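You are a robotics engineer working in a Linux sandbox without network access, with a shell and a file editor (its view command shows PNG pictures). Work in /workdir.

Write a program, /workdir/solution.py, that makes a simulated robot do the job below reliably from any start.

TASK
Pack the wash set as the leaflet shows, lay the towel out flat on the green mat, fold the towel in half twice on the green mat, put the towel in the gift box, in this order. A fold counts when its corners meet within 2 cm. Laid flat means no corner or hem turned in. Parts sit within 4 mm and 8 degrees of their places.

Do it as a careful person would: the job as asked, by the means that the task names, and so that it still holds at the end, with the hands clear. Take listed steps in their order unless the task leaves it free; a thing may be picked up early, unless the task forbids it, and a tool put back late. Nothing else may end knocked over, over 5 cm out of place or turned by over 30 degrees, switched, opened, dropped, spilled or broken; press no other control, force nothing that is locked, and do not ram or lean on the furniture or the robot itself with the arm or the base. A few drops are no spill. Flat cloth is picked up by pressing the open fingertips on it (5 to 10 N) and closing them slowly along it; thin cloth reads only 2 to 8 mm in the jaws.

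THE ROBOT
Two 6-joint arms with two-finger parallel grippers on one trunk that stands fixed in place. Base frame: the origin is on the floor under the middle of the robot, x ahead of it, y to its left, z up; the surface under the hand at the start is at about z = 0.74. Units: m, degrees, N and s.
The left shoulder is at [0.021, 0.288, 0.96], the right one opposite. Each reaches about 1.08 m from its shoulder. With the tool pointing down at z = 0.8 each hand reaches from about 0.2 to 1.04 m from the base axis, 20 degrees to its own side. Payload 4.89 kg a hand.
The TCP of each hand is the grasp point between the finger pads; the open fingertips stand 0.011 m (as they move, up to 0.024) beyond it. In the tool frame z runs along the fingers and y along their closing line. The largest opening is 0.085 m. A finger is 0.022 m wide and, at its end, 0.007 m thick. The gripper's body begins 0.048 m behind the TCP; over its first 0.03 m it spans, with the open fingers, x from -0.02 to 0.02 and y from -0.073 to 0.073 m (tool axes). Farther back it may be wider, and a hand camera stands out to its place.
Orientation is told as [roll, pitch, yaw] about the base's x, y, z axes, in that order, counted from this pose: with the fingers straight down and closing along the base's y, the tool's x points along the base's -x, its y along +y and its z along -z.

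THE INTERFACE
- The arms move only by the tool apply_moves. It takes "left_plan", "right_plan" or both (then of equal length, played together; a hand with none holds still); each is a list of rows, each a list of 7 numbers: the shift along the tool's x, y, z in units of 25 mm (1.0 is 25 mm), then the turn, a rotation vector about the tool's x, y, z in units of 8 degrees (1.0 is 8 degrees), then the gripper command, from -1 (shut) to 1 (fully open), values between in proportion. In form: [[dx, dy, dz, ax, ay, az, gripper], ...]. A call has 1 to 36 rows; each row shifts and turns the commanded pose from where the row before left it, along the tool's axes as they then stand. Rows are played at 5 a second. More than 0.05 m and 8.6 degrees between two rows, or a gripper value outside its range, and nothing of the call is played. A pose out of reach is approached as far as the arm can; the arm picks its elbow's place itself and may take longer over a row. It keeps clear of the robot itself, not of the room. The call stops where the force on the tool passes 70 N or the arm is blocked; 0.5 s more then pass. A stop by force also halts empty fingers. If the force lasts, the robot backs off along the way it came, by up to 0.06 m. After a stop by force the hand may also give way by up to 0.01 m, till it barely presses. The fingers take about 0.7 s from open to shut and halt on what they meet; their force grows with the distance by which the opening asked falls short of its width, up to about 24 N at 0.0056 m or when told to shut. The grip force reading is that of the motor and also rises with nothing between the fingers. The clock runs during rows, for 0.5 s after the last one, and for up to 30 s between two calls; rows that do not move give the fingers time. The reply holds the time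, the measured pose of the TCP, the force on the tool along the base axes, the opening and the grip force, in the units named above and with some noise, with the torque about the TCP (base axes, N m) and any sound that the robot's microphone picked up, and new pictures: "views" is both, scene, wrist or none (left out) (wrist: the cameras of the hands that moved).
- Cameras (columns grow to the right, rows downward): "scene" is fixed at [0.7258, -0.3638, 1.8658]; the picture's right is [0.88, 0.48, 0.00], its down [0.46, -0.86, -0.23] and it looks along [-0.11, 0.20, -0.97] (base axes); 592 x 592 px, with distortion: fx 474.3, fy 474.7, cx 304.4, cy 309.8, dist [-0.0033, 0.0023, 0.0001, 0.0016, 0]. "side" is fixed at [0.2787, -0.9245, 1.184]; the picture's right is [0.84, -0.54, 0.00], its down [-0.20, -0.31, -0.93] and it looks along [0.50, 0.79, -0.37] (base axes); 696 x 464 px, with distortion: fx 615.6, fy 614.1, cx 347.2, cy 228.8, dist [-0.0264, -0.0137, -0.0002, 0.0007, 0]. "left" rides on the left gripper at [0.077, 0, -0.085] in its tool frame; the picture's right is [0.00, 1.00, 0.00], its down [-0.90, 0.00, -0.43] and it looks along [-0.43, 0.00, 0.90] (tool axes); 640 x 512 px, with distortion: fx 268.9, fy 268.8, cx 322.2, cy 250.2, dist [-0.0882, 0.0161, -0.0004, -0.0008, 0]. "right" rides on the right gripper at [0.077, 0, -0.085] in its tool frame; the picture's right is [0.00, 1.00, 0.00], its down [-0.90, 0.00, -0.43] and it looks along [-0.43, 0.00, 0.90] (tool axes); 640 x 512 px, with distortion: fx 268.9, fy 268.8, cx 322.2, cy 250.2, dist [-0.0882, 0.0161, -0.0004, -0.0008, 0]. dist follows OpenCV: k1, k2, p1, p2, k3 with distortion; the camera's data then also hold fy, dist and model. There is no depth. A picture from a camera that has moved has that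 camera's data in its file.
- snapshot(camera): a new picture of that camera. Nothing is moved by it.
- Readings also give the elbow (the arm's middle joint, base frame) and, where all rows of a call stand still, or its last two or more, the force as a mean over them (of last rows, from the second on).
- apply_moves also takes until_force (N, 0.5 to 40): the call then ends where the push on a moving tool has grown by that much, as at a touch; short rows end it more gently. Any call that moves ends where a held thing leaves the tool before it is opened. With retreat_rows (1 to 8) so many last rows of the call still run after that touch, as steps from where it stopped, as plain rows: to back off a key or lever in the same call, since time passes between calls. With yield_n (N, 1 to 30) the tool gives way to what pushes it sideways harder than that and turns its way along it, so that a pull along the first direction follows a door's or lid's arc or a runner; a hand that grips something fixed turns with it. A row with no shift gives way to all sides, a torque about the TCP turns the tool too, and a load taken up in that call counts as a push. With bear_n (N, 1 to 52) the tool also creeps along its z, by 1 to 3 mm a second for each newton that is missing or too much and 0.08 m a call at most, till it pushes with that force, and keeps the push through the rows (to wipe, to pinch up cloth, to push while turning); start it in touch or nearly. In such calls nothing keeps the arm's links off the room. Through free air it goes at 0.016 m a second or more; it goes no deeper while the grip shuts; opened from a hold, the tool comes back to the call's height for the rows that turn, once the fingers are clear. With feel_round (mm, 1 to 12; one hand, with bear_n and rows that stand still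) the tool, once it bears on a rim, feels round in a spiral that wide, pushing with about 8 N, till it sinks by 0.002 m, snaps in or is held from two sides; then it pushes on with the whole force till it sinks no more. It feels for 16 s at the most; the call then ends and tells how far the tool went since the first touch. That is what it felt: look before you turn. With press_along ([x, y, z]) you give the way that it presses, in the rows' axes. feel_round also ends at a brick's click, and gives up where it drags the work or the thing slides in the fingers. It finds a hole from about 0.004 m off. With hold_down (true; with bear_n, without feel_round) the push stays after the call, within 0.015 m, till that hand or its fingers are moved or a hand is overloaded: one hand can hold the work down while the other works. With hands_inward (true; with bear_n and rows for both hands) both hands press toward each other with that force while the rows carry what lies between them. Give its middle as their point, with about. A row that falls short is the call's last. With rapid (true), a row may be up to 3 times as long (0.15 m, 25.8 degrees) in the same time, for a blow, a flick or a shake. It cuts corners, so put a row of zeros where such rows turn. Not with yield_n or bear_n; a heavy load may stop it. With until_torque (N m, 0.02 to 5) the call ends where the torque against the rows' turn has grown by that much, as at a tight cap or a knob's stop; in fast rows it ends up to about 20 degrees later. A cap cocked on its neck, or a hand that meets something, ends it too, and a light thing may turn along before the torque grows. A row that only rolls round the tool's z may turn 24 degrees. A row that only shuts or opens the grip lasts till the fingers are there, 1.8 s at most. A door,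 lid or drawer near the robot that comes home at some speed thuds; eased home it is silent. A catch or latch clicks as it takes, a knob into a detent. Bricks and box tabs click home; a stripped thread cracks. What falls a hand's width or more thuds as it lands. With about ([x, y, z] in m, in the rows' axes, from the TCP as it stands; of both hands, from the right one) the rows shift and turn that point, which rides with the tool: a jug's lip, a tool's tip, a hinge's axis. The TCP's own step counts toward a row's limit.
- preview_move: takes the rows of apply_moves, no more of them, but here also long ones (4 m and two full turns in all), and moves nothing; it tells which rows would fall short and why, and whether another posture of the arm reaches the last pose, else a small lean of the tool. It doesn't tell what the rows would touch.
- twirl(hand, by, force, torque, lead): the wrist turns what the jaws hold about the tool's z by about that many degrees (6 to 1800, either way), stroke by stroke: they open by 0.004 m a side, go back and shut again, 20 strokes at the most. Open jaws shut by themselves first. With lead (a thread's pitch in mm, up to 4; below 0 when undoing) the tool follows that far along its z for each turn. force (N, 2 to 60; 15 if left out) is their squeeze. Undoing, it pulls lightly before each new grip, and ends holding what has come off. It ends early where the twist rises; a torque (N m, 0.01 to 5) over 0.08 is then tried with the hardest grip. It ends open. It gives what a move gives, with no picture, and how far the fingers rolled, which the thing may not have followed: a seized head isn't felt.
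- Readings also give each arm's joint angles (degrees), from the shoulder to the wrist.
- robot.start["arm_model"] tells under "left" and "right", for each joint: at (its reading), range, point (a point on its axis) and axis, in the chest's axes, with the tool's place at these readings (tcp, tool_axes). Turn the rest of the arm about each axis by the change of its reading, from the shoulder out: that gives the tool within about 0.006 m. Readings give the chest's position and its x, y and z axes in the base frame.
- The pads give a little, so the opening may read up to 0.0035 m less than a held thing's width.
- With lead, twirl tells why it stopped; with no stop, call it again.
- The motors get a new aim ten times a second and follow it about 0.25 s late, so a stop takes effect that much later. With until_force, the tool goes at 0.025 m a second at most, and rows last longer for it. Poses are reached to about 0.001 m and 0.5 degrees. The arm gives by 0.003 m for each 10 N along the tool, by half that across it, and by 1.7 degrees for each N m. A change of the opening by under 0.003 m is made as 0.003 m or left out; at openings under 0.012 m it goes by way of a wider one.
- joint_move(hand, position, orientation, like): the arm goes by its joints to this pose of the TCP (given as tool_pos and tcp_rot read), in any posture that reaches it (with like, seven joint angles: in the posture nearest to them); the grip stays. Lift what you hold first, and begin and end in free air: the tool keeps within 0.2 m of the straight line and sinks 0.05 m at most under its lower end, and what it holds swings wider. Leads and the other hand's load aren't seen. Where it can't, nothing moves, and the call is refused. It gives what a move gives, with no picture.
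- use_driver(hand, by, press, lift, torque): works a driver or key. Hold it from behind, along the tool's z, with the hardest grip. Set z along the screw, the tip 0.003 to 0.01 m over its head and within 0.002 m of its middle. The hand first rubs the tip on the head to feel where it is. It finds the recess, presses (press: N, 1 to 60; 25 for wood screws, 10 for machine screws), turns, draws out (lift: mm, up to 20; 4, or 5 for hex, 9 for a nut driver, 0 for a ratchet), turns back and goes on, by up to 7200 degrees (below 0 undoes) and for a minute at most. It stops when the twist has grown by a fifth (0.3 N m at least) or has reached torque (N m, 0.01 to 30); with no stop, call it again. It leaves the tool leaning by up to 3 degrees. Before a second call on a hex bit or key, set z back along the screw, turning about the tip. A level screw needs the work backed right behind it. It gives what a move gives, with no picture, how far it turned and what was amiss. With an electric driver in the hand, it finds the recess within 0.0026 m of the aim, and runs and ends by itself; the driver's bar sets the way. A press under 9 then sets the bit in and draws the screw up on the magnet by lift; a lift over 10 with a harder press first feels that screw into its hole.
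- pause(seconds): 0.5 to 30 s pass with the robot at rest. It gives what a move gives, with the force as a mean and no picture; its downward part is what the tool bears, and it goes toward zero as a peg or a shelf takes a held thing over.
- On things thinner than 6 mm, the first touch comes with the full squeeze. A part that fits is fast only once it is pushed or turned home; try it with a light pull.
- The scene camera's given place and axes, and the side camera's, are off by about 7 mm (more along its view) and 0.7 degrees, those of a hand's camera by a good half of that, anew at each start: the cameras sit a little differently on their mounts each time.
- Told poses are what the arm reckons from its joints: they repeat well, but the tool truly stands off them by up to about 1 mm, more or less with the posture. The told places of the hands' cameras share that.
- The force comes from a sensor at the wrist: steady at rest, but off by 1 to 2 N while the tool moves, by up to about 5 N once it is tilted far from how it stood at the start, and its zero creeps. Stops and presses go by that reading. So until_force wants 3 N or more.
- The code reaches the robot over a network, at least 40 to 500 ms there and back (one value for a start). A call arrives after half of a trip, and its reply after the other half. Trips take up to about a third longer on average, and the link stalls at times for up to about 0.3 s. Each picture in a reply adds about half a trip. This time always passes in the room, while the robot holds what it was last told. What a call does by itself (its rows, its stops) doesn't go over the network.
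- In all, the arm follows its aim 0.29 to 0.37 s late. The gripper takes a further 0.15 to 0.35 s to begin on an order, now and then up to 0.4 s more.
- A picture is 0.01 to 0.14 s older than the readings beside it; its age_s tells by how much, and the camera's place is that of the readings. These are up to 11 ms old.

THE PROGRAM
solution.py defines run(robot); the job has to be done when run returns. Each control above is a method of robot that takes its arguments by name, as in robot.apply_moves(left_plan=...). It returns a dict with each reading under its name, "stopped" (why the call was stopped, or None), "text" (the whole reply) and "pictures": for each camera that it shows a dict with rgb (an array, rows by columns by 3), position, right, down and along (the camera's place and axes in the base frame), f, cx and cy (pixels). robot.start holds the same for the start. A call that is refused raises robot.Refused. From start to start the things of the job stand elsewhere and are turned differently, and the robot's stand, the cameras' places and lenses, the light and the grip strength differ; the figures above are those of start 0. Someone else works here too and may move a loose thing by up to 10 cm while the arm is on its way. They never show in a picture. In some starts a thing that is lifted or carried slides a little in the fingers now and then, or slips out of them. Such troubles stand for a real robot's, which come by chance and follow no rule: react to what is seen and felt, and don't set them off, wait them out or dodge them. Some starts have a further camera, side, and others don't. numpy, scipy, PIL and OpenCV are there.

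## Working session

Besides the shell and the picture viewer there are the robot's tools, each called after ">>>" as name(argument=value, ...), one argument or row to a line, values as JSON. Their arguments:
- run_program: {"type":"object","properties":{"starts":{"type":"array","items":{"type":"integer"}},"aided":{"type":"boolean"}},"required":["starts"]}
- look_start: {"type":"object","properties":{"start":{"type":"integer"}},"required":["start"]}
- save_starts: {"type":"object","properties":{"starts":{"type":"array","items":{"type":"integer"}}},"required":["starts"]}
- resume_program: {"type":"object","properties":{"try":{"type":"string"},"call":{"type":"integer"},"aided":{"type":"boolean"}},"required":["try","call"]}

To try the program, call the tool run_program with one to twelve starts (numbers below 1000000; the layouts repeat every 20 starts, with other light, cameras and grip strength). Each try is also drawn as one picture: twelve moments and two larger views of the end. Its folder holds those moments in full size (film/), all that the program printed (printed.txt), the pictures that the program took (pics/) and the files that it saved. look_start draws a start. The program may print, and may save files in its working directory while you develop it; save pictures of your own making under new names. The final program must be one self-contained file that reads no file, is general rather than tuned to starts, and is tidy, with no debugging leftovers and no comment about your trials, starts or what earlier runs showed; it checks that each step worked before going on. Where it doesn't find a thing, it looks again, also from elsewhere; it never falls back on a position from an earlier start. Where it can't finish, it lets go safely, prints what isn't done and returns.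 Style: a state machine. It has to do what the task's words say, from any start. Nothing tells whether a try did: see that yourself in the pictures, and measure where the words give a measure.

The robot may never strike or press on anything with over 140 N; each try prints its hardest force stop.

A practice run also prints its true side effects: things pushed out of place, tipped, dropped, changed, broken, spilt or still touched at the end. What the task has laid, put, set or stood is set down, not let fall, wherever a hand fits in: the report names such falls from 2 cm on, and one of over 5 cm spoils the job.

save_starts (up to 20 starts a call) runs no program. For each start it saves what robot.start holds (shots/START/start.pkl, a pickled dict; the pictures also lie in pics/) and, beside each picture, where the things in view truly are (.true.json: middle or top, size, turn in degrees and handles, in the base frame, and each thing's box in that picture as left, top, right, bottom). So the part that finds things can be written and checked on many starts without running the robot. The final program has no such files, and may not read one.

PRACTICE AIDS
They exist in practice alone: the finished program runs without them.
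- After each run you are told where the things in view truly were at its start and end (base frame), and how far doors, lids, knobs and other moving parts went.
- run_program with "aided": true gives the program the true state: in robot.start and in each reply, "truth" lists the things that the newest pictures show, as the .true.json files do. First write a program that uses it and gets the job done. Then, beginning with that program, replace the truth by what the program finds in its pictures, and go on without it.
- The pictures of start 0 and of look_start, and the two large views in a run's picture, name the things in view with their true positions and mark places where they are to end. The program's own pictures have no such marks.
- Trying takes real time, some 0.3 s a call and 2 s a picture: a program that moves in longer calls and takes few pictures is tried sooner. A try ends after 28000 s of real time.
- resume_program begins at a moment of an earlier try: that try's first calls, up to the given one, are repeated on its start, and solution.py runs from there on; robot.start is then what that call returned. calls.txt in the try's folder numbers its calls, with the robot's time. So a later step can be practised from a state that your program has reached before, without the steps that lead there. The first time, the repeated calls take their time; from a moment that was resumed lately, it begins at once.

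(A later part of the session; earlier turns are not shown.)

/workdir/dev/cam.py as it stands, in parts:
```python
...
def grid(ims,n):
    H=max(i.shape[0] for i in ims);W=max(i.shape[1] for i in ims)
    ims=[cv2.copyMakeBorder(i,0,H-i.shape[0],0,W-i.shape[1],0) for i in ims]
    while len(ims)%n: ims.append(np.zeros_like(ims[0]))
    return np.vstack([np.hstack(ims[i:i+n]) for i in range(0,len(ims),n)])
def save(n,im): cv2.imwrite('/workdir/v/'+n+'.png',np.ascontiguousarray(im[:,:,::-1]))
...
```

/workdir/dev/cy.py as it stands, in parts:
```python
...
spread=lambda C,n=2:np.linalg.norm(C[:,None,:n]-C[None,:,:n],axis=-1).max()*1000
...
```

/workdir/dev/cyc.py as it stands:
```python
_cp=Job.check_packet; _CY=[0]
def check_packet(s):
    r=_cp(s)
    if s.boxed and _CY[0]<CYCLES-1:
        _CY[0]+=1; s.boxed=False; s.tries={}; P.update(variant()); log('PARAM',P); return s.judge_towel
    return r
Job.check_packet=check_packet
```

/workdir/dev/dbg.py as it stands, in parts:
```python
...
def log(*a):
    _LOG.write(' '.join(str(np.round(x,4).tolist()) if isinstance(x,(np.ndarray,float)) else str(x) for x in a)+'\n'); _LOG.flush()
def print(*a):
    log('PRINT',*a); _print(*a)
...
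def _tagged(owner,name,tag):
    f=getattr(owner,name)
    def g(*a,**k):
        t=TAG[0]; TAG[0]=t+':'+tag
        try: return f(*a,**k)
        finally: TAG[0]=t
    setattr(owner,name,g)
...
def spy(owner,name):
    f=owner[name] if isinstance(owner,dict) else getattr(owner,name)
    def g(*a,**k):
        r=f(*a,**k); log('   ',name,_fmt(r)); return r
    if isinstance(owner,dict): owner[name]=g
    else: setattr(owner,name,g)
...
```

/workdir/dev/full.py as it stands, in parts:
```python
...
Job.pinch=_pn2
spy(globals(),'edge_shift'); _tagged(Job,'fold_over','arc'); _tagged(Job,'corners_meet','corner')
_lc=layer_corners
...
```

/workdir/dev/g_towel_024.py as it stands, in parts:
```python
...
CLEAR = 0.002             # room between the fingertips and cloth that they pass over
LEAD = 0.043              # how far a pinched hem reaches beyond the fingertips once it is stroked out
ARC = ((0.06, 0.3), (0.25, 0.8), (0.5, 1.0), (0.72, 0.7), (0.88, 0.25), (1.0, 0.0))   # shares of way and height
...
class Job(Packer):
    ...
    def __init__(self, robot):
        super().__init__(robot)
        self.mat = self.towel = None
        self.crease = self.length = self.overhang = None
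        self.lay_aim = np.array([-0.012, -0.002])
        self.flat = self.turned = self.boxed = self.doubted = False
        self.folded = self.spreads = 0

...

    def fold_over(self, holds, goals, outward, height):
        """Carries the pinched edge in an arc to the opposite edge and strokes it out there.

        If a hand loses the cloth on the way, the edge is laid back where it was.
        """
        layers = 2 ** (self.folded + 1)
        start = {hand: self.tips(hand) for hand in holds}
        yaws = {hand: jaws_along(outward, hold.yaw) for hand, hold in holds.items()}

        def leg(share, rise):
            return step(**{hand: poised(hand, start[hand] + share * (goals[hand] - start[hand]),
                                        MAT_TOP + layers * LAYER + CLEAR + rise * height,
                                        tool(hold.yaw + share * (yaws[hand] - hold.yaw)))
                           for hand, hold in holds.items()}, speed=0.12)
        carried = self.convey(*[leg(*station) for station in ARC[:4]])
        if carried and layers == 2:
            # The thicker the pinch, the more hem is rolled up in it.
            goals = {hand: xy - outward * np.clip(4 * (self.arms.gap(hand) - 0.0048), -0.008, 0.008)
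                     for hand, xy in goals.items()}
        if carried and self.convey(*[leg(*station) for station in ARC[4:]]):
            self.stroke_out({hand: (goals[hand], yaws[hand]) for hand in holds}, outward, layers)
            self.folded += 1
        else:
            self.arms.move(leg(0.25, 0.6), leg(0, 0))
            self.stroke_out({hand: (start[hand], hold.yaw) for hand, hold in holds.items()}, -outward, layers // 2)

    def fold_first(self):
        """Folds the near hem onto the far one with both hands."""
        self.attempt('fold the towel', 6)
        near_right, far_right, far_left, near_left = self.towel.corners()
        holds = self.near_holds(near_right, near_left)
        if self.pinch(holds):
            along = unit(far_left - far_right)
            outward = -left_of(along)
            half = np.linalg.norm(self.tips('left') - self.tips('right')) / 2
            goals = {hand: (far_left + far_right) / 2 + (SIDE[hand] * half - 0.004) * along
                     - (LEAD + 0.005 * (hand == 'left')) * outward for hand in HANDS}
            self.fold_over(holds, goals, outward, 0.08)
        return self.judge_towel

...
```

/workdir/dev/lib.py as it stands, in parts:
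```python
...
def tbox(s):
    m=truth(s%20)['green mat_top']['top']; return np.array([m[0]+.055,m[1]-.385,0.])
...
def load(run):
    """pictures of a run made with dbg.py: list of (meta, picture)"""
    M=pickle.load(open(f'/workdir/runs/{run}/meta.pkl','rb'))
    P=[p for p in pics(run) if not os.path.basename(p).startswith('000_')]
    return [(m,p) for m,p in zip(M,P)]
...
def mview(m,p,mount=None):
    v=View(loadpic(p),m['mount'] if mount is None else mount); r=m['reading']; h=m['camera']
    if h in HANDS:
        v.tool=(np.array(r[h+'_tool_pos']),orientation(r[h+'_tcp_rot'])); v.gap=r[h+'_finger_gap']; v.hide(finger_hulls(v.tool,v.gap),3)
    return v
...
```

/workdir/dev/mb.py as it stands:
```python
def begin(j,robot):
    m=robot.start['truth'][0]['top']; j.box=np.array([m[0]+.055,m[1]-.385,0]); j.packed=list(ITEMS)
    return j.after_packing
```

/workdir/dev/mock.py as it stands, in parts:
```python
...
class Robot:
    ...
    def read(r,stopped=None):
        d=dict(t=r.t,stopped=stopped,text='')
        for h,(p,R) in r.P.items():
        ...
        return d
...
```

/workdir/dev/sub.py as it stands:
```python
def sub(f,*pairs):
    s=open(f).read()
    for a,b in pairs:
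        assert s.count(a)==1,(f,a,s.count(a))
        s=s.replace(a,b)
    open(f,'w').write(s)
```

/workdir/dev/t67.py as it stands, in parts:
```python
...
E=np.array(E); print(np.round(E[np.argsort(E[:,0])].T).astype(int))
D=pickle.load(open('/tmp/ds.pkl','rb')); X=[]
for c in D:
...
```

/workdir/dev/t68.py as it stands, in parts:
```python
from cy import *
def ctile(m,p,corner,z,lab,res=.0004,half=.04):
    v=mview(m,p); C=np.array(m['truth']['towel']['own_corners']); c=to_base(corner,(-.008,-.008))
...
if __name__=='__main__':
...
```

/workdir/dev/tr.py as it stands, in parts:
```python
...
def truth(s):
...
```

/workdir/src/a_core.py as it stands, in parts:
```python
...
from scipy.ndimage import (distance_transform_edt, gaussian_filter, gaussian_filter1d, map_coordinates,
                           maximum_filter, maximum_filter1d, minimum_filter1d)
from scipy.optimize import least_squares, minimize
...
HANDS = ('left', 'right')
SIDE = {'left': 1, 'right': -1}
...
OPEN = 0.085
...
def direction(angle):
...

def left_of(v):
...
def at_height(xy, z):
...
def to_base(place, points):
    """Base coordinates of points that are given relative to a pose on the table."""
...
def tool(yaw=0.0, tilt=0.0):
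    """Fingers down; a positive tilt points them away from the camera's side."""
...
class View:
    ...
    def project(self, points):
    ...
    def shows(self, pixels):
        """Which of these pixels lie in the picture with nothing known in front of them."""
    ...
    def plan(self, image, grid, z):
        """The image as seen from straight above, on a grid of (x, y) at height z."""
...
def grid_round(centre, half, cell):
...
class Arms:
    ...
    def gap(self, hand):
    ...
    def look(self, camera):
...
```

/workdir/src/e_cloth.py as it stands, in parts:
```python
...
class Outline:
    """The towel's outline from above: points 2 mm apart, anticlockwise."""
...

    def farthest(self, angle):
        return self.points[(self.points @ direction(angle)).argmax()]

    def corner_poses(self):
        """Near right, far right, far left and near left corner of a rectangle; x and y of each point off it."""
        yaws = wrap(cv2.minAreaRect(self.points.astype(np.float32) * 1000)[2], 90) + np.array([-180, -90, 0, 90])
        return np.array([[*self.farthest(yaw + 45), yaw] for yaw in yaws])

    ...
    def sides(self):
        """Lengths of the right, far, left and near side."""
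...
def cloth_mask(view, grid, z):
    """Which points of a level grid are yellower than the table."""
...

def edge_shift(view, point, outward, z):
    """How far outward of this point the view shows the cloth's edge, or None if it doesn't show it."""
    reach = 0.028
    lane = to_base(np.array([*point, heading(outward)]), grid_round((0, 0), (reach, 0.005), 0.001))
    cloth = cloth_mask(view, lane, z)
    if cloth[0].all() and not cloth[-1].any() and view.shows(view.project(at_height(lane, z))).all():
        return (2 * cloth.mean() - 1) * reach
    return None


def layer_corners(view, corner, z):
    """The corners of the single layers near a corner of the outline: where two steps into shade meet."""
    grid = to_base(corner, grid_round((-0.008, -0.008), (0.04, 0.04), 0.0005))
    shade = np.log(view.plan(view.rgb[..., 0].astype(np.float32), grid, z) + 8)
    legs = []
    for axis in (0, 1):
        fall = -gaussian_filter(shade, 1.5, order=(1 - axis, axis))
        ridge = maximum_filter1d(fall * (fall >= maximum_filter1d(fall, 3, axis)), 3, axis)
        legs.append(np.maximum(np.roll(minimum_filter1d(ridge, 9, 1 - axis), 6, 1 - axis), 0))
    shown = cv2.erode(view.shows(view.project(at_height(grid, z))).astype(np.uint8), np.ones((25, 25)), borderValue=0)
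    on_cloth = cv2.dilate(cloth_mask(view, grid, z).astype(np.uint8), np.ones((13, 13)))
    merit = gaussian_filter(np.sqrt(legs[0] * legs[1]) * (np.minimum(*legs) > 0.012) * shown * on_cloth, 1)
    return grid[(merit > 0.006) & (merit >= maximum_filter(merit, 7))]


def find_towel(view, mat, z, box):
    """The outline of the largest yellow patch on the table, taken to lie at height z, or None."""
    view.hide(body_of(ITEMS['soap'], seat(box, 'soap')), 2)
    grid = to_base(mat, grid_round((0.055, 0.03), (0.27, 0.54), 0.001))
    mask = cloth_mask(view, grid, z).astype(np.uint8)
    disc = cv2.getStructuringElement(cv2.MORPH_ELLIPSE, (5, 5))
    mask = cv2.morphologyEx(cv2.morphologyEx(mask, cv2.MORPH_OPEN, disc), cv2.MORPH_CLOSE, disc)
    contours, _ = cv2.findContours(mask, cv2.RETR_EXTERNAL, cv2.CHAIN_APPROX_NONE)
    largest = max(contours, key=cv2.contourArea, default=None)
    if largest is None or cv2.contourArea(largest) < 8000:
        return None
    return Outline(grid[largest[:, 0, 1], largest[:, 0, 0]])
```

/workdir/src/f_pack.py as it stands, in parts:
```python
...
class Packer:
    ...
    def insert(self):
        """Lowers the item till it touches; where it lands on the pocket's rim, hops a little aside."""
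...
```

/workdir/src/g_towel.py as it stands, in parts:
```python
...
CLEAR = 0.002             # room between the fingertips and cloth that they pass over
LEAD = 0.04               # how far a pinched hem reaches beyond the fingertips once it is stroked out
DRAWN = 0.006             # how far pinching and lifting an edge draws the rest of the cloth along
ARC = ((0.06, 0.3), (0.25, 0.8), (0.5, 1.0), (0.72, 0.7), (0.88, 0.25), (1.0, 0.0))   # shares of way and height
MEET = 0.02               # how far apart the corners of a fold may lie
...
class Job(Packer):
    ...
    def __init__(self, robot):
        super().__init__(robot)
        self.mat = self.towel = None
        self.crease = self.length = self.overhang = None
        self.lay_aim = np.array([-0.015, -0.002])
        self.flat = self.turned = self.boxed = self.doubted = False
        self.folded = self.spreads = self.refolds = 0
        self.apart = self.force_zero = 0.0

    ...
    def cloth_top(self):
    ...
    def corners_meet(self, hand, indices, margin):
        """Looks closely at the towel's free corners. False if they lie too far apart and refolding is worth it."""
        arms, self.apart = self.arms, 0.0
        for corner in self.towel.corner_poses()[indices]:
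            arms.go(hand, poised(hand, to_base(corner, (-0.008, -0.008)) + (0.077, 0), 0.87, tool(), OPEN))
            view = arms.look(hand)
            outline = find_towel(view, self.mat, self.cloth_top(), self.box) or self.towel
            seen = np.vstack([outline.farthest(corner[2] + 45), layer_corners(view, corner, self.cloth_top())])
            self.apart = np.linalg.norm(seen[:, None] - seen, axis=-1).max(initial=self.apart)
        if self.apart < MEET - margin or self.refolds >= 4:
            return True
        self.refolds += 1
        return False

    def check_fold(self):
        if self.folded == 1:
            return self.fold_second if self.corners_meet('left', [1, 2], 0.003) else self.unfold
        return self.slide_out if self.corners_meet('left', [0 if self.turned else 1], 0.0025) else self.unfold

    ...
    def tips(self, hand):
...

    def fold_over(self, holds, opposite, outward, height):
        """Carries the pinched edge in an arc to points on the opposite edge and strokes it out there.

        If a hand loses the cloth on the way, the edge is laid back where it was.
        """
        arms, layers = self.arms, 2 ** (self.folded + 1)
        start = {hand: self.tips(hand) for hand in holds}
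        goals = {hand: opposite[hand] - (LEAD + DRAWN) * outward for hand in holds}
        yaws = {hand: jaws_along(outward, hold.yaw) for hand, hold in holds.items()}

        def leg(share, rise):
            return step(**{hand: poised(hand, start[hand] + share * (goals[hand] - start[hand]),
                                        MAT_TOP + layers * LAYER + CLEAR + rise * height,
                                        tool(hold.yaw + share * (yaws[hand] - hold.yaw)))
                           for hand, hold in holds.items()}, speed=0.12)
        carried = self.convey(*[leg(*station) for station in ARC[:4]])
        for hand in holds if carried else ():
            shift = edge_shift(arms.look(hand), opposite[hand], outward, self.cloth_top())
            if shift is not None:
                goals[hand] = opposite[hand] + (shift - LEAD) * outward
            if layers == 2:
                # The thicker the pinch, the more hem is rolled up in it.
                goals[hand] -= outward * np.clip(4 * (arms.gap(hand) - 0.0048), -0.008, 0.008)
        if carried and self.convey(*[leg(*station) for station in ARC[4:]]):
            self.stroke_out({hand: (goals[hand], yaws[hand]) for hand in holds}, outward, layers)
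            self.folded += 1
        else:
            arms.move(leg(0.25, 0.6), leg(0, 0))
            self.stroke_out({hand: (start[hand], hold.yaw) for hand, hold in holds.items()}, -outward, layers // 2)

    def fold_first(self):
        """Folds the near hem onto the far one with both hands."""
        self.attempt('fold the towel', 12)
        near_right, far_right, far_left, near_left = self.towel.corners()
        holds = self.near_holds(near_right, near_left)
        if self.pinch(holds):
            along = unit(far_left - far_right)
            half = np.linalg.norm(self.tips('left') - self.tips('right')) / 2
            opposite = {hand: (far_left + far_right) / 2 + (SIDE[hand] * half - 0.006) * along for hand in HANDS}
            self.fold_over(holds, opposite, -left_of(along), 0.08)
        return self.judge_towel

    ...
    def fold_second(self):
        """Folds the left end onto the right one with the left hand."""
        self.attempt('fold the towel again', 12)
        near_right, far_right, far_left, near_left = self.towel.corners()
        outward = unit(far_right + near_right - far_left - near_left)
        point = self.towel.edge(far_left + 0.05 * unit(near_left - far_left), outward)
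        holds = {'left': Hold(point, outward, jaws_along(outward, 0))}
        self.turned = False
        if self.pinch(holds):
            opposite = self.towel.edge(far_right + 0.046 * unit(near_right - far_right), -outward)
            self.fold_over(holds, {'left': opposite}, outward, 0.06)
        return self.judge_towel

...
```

```bash
cd /workdir/dev; cat > t70.py <<'E'
from t68 import *
D=pickle.load(open('/tmp/cz.pkl','rb')); rows=[]
for c in D:
    for k,L in c['corner'].items():
        for (m,p),corner,z in L:
            v=mview(m,p); mat=np.array([*truth(c['s']%20)['green mat_top']['top'][:2],0])
            im,t,e=ctile(m,p,corner,z,f"{c['s']} {k}"); rows.append((im,t,e,k))
pickle.dump(rows,open('/tmp/rows.pkl','wb'))
rows.sort(key=lambda x:x[2]-x[1])
save('a',grid([x[0] for x in rows[:28]+rows[-14:]],7))
E
python3 t70.py
```

```text
(no output)
```

View /workdir/v/a.png

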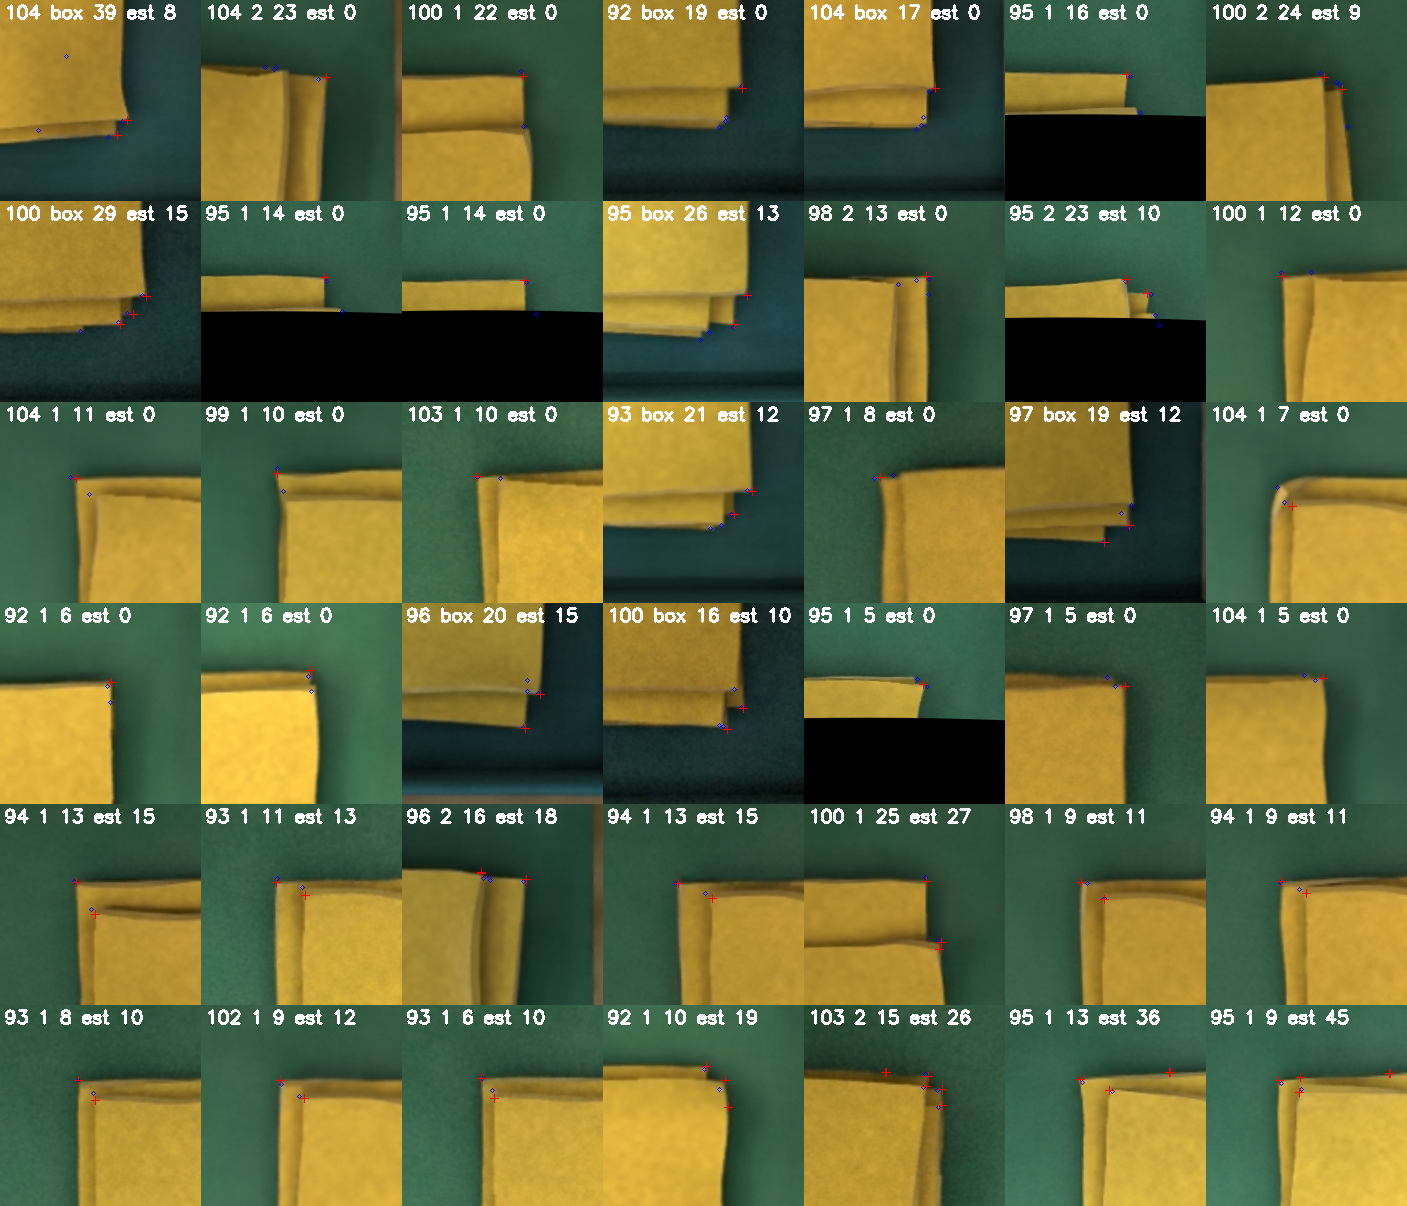

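```bash
cd /workdir/dev; cat > t71.py <<'E'
from cy import *
import itertools
from scipy.ndimage import uniform_filter1d, percentile_filter
f='/tmp/cs.pkl'
if not os.path.exists(f):
    S=[]
    for c in pickle.load(open('/tmp/cz.pkl','rb')):
        if c['s']==95: continue
        mat=np.array([*truth(c['s']%20)['green mat_top']['top'][:2],0])
        for k,L in c['corner'].items():
            for (m,p),corner,z in L:
                v=mview(m,p); g=to_base(corner,grid_round((-.008,-.008),(.04,.04),.0005)); C=np.array(m['truth']['towel']['own_corners']); C=C[np.linalg.norm(C[:,:2]-corner[:2],axis=1)<.12]
                S.append(dict(s=c['s'],k=k,g=g,rgb=v.plan(v.rgb.astype(np.float32),g,z),cloth=cloth_mask(v,g,z),shown=v.shows(v.project(at_height(g,z))),C=C,tip=find_towel(v,mat,z,tbox(c['s'])).farthest(corner[2]+45)))
    pickle.dump(S,open(f,'wb'))
S=pickle.load(open(f,'rb'))
def det(s,sig,leg,thr,gapn,wide,mode,along):
    shade=np.log(s['rgb'][...,0]+8); legs=[]
    for axis in(0,1):
        sg=(sig,along) if axis==0 else (along,sig)
        fall=-gaussian_filter(shade,sg,order=(1-axis,axis))*sig/1.5
        if mode==1: fall=abs(fall)
        if mode==2: fall=np.maximum(fall,gaussian_filter(shade,sg,order=(2-2*axis,2*axis))*sig*sig/1.5*1.5)
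        ridge=maximum_filter1d(fall*(fall>=maximum_filter1d(fall,3,axis)),wide,axis)
        legs.append(np.maximum(np.roll(minimum_filter1d(ridge,leg,1-axis),leg//2+gapn,1-axis),0))
    shown=cv2.erode(s['shown'].astype(np.uint8),np.ones((25,25)),borderValue=0); on=cv2.dilate(s['cloth'].astype(np.uint8),np.ones((13,13)))
    merit=gaussian_filter(np.sqrt(legs[0]*legs[1])*(np.minimum(*legs)>thr)*shown*on,1)
    return np.vstack([s['tip'],s['g'][(merit>thr/2)&(merit>=maximum_filter(merit,7))]])
if __name__=='__main__':
  T=np.array([spread(s['C']) for s in S]); out=[]
  for par in itertools.product((1.,1.5),(9,15),(.005,.008,.012),(2,5),(3,5),(0,2),(1.5,)):
    E=np.array([spread(det(s,*par)) for s in S]); d=E-T
    out.append((np.minimum(abs(d),10).mean().round(2),((T>17)&(d<-4)).sum(),(d>4).sum(),((T>=20)&(E<17.5)).sum(),((T<16)&(E>17.5)).sum(),par))
  print(len(S),(T>=20).sum())
  for o in sorted(out)[:25]+[o for o in out if o[-1]==(1.5,9,.012,2,3,0,1.5)]: print(*o)
E
time python3 t71.py
```

```text
Traceback (most recent call last):
  File "/workdir/dev/t71.py", line 13, in <module>
    S.append(dict(s=c['s'],k=k,g=g,rgb=v.plan(v.rgb.astype(np.float32),g,z),cloth=cloth_mask(v,g,z),shown=v.shows(v.project(at_height(g,z))),C=C,tip=find_towel(v,mat,z,tbox(c['s'])).farthest(corner[2]+45)))
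                                                                                                                                                     ^^^^^^^^^^^^^^^^^^^^^^^^^^^^^^^^^^^^^^^^^
AttributeError: 'NoneType' object has no attribute 'farthest'

real	0m10.683s
user	0m9.505s
sys	0m1.701s
```

```bash
cd /workdir/dev; python3 - <<'E'
from sub import sub
sub('t71.py',(",tip=find_towel(v,mat,z,tbox(c['s'])).farthest(corner[2]+45)))","))"),
("    return np.vstack([s['tip'],","    lab=cv2.connectedComponents(s['cloth'].astype(np.uint8))[1]; own=np.argwhere(lab==np.bincount(lab[lab>0]).argmax()); tip=s['g'][tuple(own[own.sum(1).argmax()])]\n    return np.vstack([tip,"))
E
time python3 t71.py
```

```text
176 29
1.39 4 2 3 1 (1.0, 9, 0.012, 2, 5, 0, 1.5)
1.43 4 4 3 2 (1.0, 9, 0.012, 2, 5, 2, 1.5)
1.45 6 1 4 0 (1.0, 9, 0.012, 5, 5, 2, 1.5)
1.46 6 1 4 0 (1.0, 9, 0.012, 5, 5, 0, 1.5)
1.54 5 4 4 2 (1.5, 9, 0.012, 5, 5, 0, 1.5)
1.66 5 6 4 4 (1.5, 9, 0.012, 5, 5, 2, 1.5)
1.68 4 10 3 7 (1.5, 9, 0.012, 2, 5, 2, 1.5)
1.7 5 7 4 6 (1.5, 9, 0.012, 2, 5, 0, 1.5)
1.81 9 2 7 1 (1.5, 9, 0.012, 5, 3, 2, 1.5)
1.82 6 5 5 4 (1.5, 9, 0.012, 2, 3, 2, 1.5)
1.82 7 0 5 0 (1.0, 9, 0.012, 2, 3, 0, 1.5)
1.86 10 1 9 1 (1.0, 15, 0.008, 2, 5, 0, 1.5)
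1.87 7 3 5 2 (1.0, 9, 0.012, 2, 3, 2, 1.5)
1.87 11 0 10 0 (1.0, 15, 0.012, 2, 5, 0, 1.5)
1.87 11 0 10 0 (1.0, 15, 0.012, 2, 5, 2, 1.5)
1.87 11 0 10 0 (1.5, 15, 0.012, 2, 5, 2, 1.5)
1.89 8 2 6 2 (1.5, 9, 0.012, 2, 3, 0, 1.5)
1.89 10 2 9 2 (1.0, 15, 0.008, 2, 5, 2, 1.5)
1.9 6 11 4 8 (1.0, 9, 0.008, 5, 5, 0, 1.5)
1.91 10 0 8 0 (1.0, 9, 0.012, 5, 3, 2, 1.5)
1.92 10 0 8 0 (1.0, 9, 0.012, 5, 3, 0, 1.5)
1.95 11 1 9 0 (1.5, 9, 0.012, 5, 3, 0, 1.5)
2.0 12 0 11 0 (1.5, 15, 0.012, 2, 5, 0, 1.5)
2.03 10 4 8 2 (1.0, 9, 0.008, 5, 3, 0, 1.5)
2.05 7 10 5 8 (1.0, 9, 0.008, 2, 3, 0, 1.5)
1.89 8 2 6 2 (1.5, 9, 0.012, 2, 3, 0, 1.5)
real	1m23.327s
user	1m23.462s
sys	0m5.134s
```

```bash
cd /workdir/dev; cat > t72.py <<'E'
from t71 import *
T=np.array([spread(s['C']) for s in S]); out=[]
for par in itertools.product((.8,1.),(7,9),(.01,.012,.015),(2,3),(5,7),(0,),(1.,1.5)):
    E=np.array([spread(det(s,*par)) for s in S]); d=E-T
    out.append((np.minimum(abs(d),10).mean().round(2),((T>17)&(d<-4)).sum(),(d>4).sum(),((T>=20)&(E<17.5)).sum(),((T<16)&(E>17.5)).sum(),np.median(d).round(1),par))
for o in sorted(out)[:16]: print(*o)
E
time python3 t72.py
```

```text
1.25 3 0 3 0 0.3 (0.8, 7, 0.012, 3, 5, 0, 1.0)
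1.28 3 0 3 0 0.3 (0.8, 7, 0.015, 3, 5, 0, 1.0)
1.29 4 1 3 0 0.3 (1.0, 7, 0.015, 3, 5, 0, 1.0)
1.3 4 1 3 0 0.3 (1.0, 7, 0.015, 3, 5, 0, 1.5)
1.35 5 0 4 0 0.4 (0.8, 9, 0.01, 3, 5, 0, 1.5)
1.36 3 2 4 0 0.5 (0.8, 9, 0.015, 2, 7, 0, 1.0)
1.36 4 2 3 1 0.3 (0.8, 7, 0.015, 3, 5, 0, 1.5)
1.36 4 2 3 1 0.3 (0.8, 9, 0.01, 2, 5, 0, 1.5)
1.37 3 2 4 0 0.4 (1.0, 9, 0.015, 2, 7, 0, 1.0)
1.37 3 2 4 0 0.4 (1.0, 9, 0.015, 2, 7, 0, 1.5)
1.37 5 1 4 0 0.3 (1.0, 9, 0.012, 3, 5, 0, 1.0)
1.38 3 2 4 0 0.5 (1.0, 9, 0.015, 3, 7, 0, 1.5)
1.38 4 2 3 1 0.3 (0.8, 9, 0.012, 2, 5, 0, 1.5)
1.39 4 2 3 1 0.3 (1.0, 9, 0.012, 2, 5, 0, 1.5)
1.39 4 3 3 2 0.3 (0.8, 7, 0.012, 3, 5, 0, 1.5)
1.39 5 0 4 0 0.2 (0.8, 9, 0.012, 2, 5, 0, 1.0)
real	1m11.395s
user	1m4.718s
sys	0m11.912s
```

```bash
cd /workdir; python3 - <<'E'
import sys; sys.path.insert(0,'dev')
from sub import sub
s=open('src/e_cloth.py').read()
i=s.index('def edge_shift'); j=s.index('def find_towel')
s=s[:i]+'''def layer_corners(view, corner, z):
    """The corners of the single layers near a corner of the outline: where two steps into shade meet."""
    grid = to_base(corner, grid_round((-0.008, -0.008), (0.04, 0.04), 0.0005))
    shade = np.log(view.plan(view.rgb[..., 0].astype(np.float32), grid, z) + 8)
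    legs = []
    for axis in (0, 1):
        fall = -gaussian_filter(shade, 0.9, order=(1 - axis, axis))
        ridge = maximum_filter1d(fall * (fall >= maximum_filter1d(fall, 3, axis)), 5, axis)
        legs.append(np.maximum(np.roll(minimum_filter1d(ridge, 7, 1 - axis), 6, 1 - axis), 0))
    patches = cv2.connectedComponents(cloth_mask(view, grid, z).astype(np.uint8))[1]
    cloth = patches == np.bincount(patches[patches > 0], minlength=1).argmax()
    shown = view.shows(view.project(at_height(grid, z)))
    telling = maximum_filter(cloth, 13) & minimum_filter(shown, 25, mode='constant') & (np.minimum(*legs) > 0.023)
    merit = gaussian_filter(np.sqrt(legs[0] * legs[1]) * telling, 1)
    outermost = grid[cloth][np.argwhere(cloth).sum(axis=1).argmax()]
    return np.vstack([outermost, grid[(merit > 0.0115) & (merit >= maximum_filter(merit, 7))]])


'''+s[j:]
open('src/e_cloth.py','w').write(s)
sub('src/e_cloth.py',('''    def farthest(self, angle):
        return self.points[(self.points @ direction(angle)).argmax()]

''',''),('[*self.farthest(yaw + 45), yaw]','[*self.points[(self.points @ direction(yaw + 45)).argmax()], yaw]'))
sub('src/a_core.py',('maximum_filter1d, minimum_filter1d)','maximum_filter1d, minimum_filter, minimum_filter1d)'))
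sub('src/g_towel.py',
('''            view = arms.look(hand)
            outline = find_towel(view, self.mat, self.cloth_top(), self.box) or self.towel
            seen = np.vstack([outline.farthest(corner[2] + 45), layer_corners(view, corner, self.cloth_top())])
''','''            seen = layer_corners(arms.look(hand), corner, self.cloth_top())
'''),
("(-0.008, -0.008)) + (0.077, 0), 0.87, tool(), OPEN))","(-0.008, -0.008)) + (0, 0.077), 0.87, tool(90), OPEN))"),
('LEAD = 0.04               #','LEAD = 0.043              #'),
('np.array([-0.015, -0.002])','np.array([-0.012, -0.002])'),
("DRAWN = 0.006             # how far pinching and lifting an edge draws the rest of the cloth along\n",''),
('def fold_over(self, holds, opposite, outward, height)','def fold_over(self, holds, goals, outward, height)'),
('in an arc to points on the opposite edge','in an arc to the opposite edge'),
('''        goals = {hand: opposite[hand] - (LEAD + DRAWN) * outward for hand in holds}
''',''),
('''        for hand in holds if carried else ():
            shift = edge_shift(arms.look(hand), opposite[hand], outward, self.cloth_top())
            if shift is not None:
                goals[hand] = opposite[hand] + (shift - LEAD) * outward
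            if layers == 2:
                # The thicker the pinch, the more hem is rolled up in it.
                goals[hand] -= outward * np.clip(4 * (arms.gap(hand) - 0.0048), -0.008, 0.008)
''','''        if carried and layers == 2:
            # The thicker the pinch, the more hem is rolled up in it.
            goals = {hand: xy - outward * np.clip(4.2 * (arms.gap(hand) - 0.0048), -0.008, 0.008)
                     for hand, xy in goals.items()}
'''),
('''            half = np.linalg.norm(self.tips('left') - self.tips('right')) / 2
            opposite = {hand: (far_left + far_right) / 2 + (SIDE[hand] * half - 0.006) * along for hand in HANDS}
            self.fold_over(holds, opposite, -left_of(along), 0.08)
''','''            outward = -left_of(along)
            half = np.linalg.norm(self.tips('left') - self.tips('right')) / 2
            goals = {hand: (far_left + far_right) / 2 + (SIDE[hand] * half - 0.005) * along
                     - (LEAD + 0.007 * (hand == 'left')) * outward for hand in HANDS}
            self.fold_over(holds, goals, outward, 0.08)
'''),
("{'left': opposite}, outward, 0.06)","{'left': opposite - (LEAD + 0.004) * outward}, outward, 0.06)"))
sub('dev/full.py',("spy(globals(),'edge_shift'); _tagged(Job,'fold_over','arc'); ",""))
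E
cd dev; cat > t73.py <<'E'
from cy import *
X=[]
for c in pickle.load(open('/tmp/ds.pkl','rb')):
    if c['O'].get('fold_second') is None: continue
    O=Outline(c['O']['fold_second']); K=c['C']['fold_second'][:,:2]*1000; s=O.sides()*1000
    X.append([c['s'],min(K[2:,1])-max(K[:2,1]),K[3,1]-min(K[:2,1]),s[1],s[3],spread(c['C']['fold_second'])])
for c in pickle.load(open('/tmp/cz.pkl','rb')):
    if 2 not in c['checks']: continue
    (m,p),corner,z=c['corner'][2][0]; A=load(c['run']); i=[q for _,q in A].index(p); mat=np.array([*truth(c['s']%20)['green mat_top']['top'][:2],0])
    O=find_towel(mview(*A[i-1]),mat,z,tbox(c['s'])); K=c['checks'][2][2][:,:2]*1000; s=O.sides()*1000
    X.append([c['s'],min(K[2:,1])-max(K[:2,1]),K[3,1]-min(K[:2,1]),s[1],s[3],spread(c['checks'][2][2])])
X=np.array(X); X=X[np.argsort(X[:,1])]; print('s over under far near spread')
for x in np.r_[X[:22],X[22::6]]: print(' '.join('%4.0f'%v for v in x))
E
python3 t73.py; python3 t70.py >/dev/null; python3 - <<'E'
import pickle,numpy as np
R=pickle.load(open('/tmp/rows.pkl','rb')); T=np.array([r[1:3] for r in R]); d=T[:,1]-T[:,0]; print(len(T),(d>4).sum(),(d<-4).sum(),np.median(d))
E
```

```text
s over under far near spread
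   6  -26   -7  154  139   26
   9  -23   -7  150  140   23
 104  -22   -1  153  141   23
   8  -19    5  153  136   21
  63  -17    0  149  136   20
  17  -16    2  149  141   17
   7  -15    3  153  137   20
  96  -14    2  150  139   16
  17  -13    1  146  135   18
  94  -12    5  154  141   16
  64  -12    1  146  133   13
   9  -12   -3  142  139   12
  79  -11    8  151  139   15
  16  -11    2  147  135   12
  14  -11    5  145  136   14
  68  -11    5  150  139   16
  69  -11    2  148  135   13
  70  -11   -1  145  133   25
   3  -10    6  146  138   12
  62  -10    8  150  138   21
  96  -10    9  152  141   21
 103   -9    8  152  140   18
 103   -9   10  137  142   28
  99   -8    9  153  139   18
  99   -7   10  141  148   21
  95   -6   12  152  141   21
  86   -5   14  148  139   15
  93   -5   18  148  141   19
  60   -4    5  139  139    9
  81   -4   15  139  138   26
  80   -3   15  146  136   16
 104   -3   13  146  139   13
  74   -1   10  136  134   16
  93    0   13  145  138   19
  96    0   10  137  138   11
  93    2   15  144  138   18
 100    2   12  134  139   22
  74    5   20  134  141   33
   7    8   17  139  133   18
193 0 23 0.16197397203878872
```

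```bash
cd /workdir; cat > dev/v8.py <<'E'
P={}
CYCLES=2
def variant(): return {}
E
python3 dev/mk.py a-g dbg.py full.py mb.py; cd dev; timeout 500 python3 mock.py 15 2>&1 | tail -4 | cut -c1-300; cd ..; python3 dev/mk.py a-g dbg.py full.py cyc.py v8.py; python3 -m py_compile solution.py
```

```text
REACH right [0.777 0.173 0.95 ]
Stopped: could not get the towel open again. Not done: lay the towel flat, fold the towel twice, put the towel in the gift box.
drag*2 check_fold*2 slide_out*7 check_overhang*6 unfold*19
t 756.7000000000011
```

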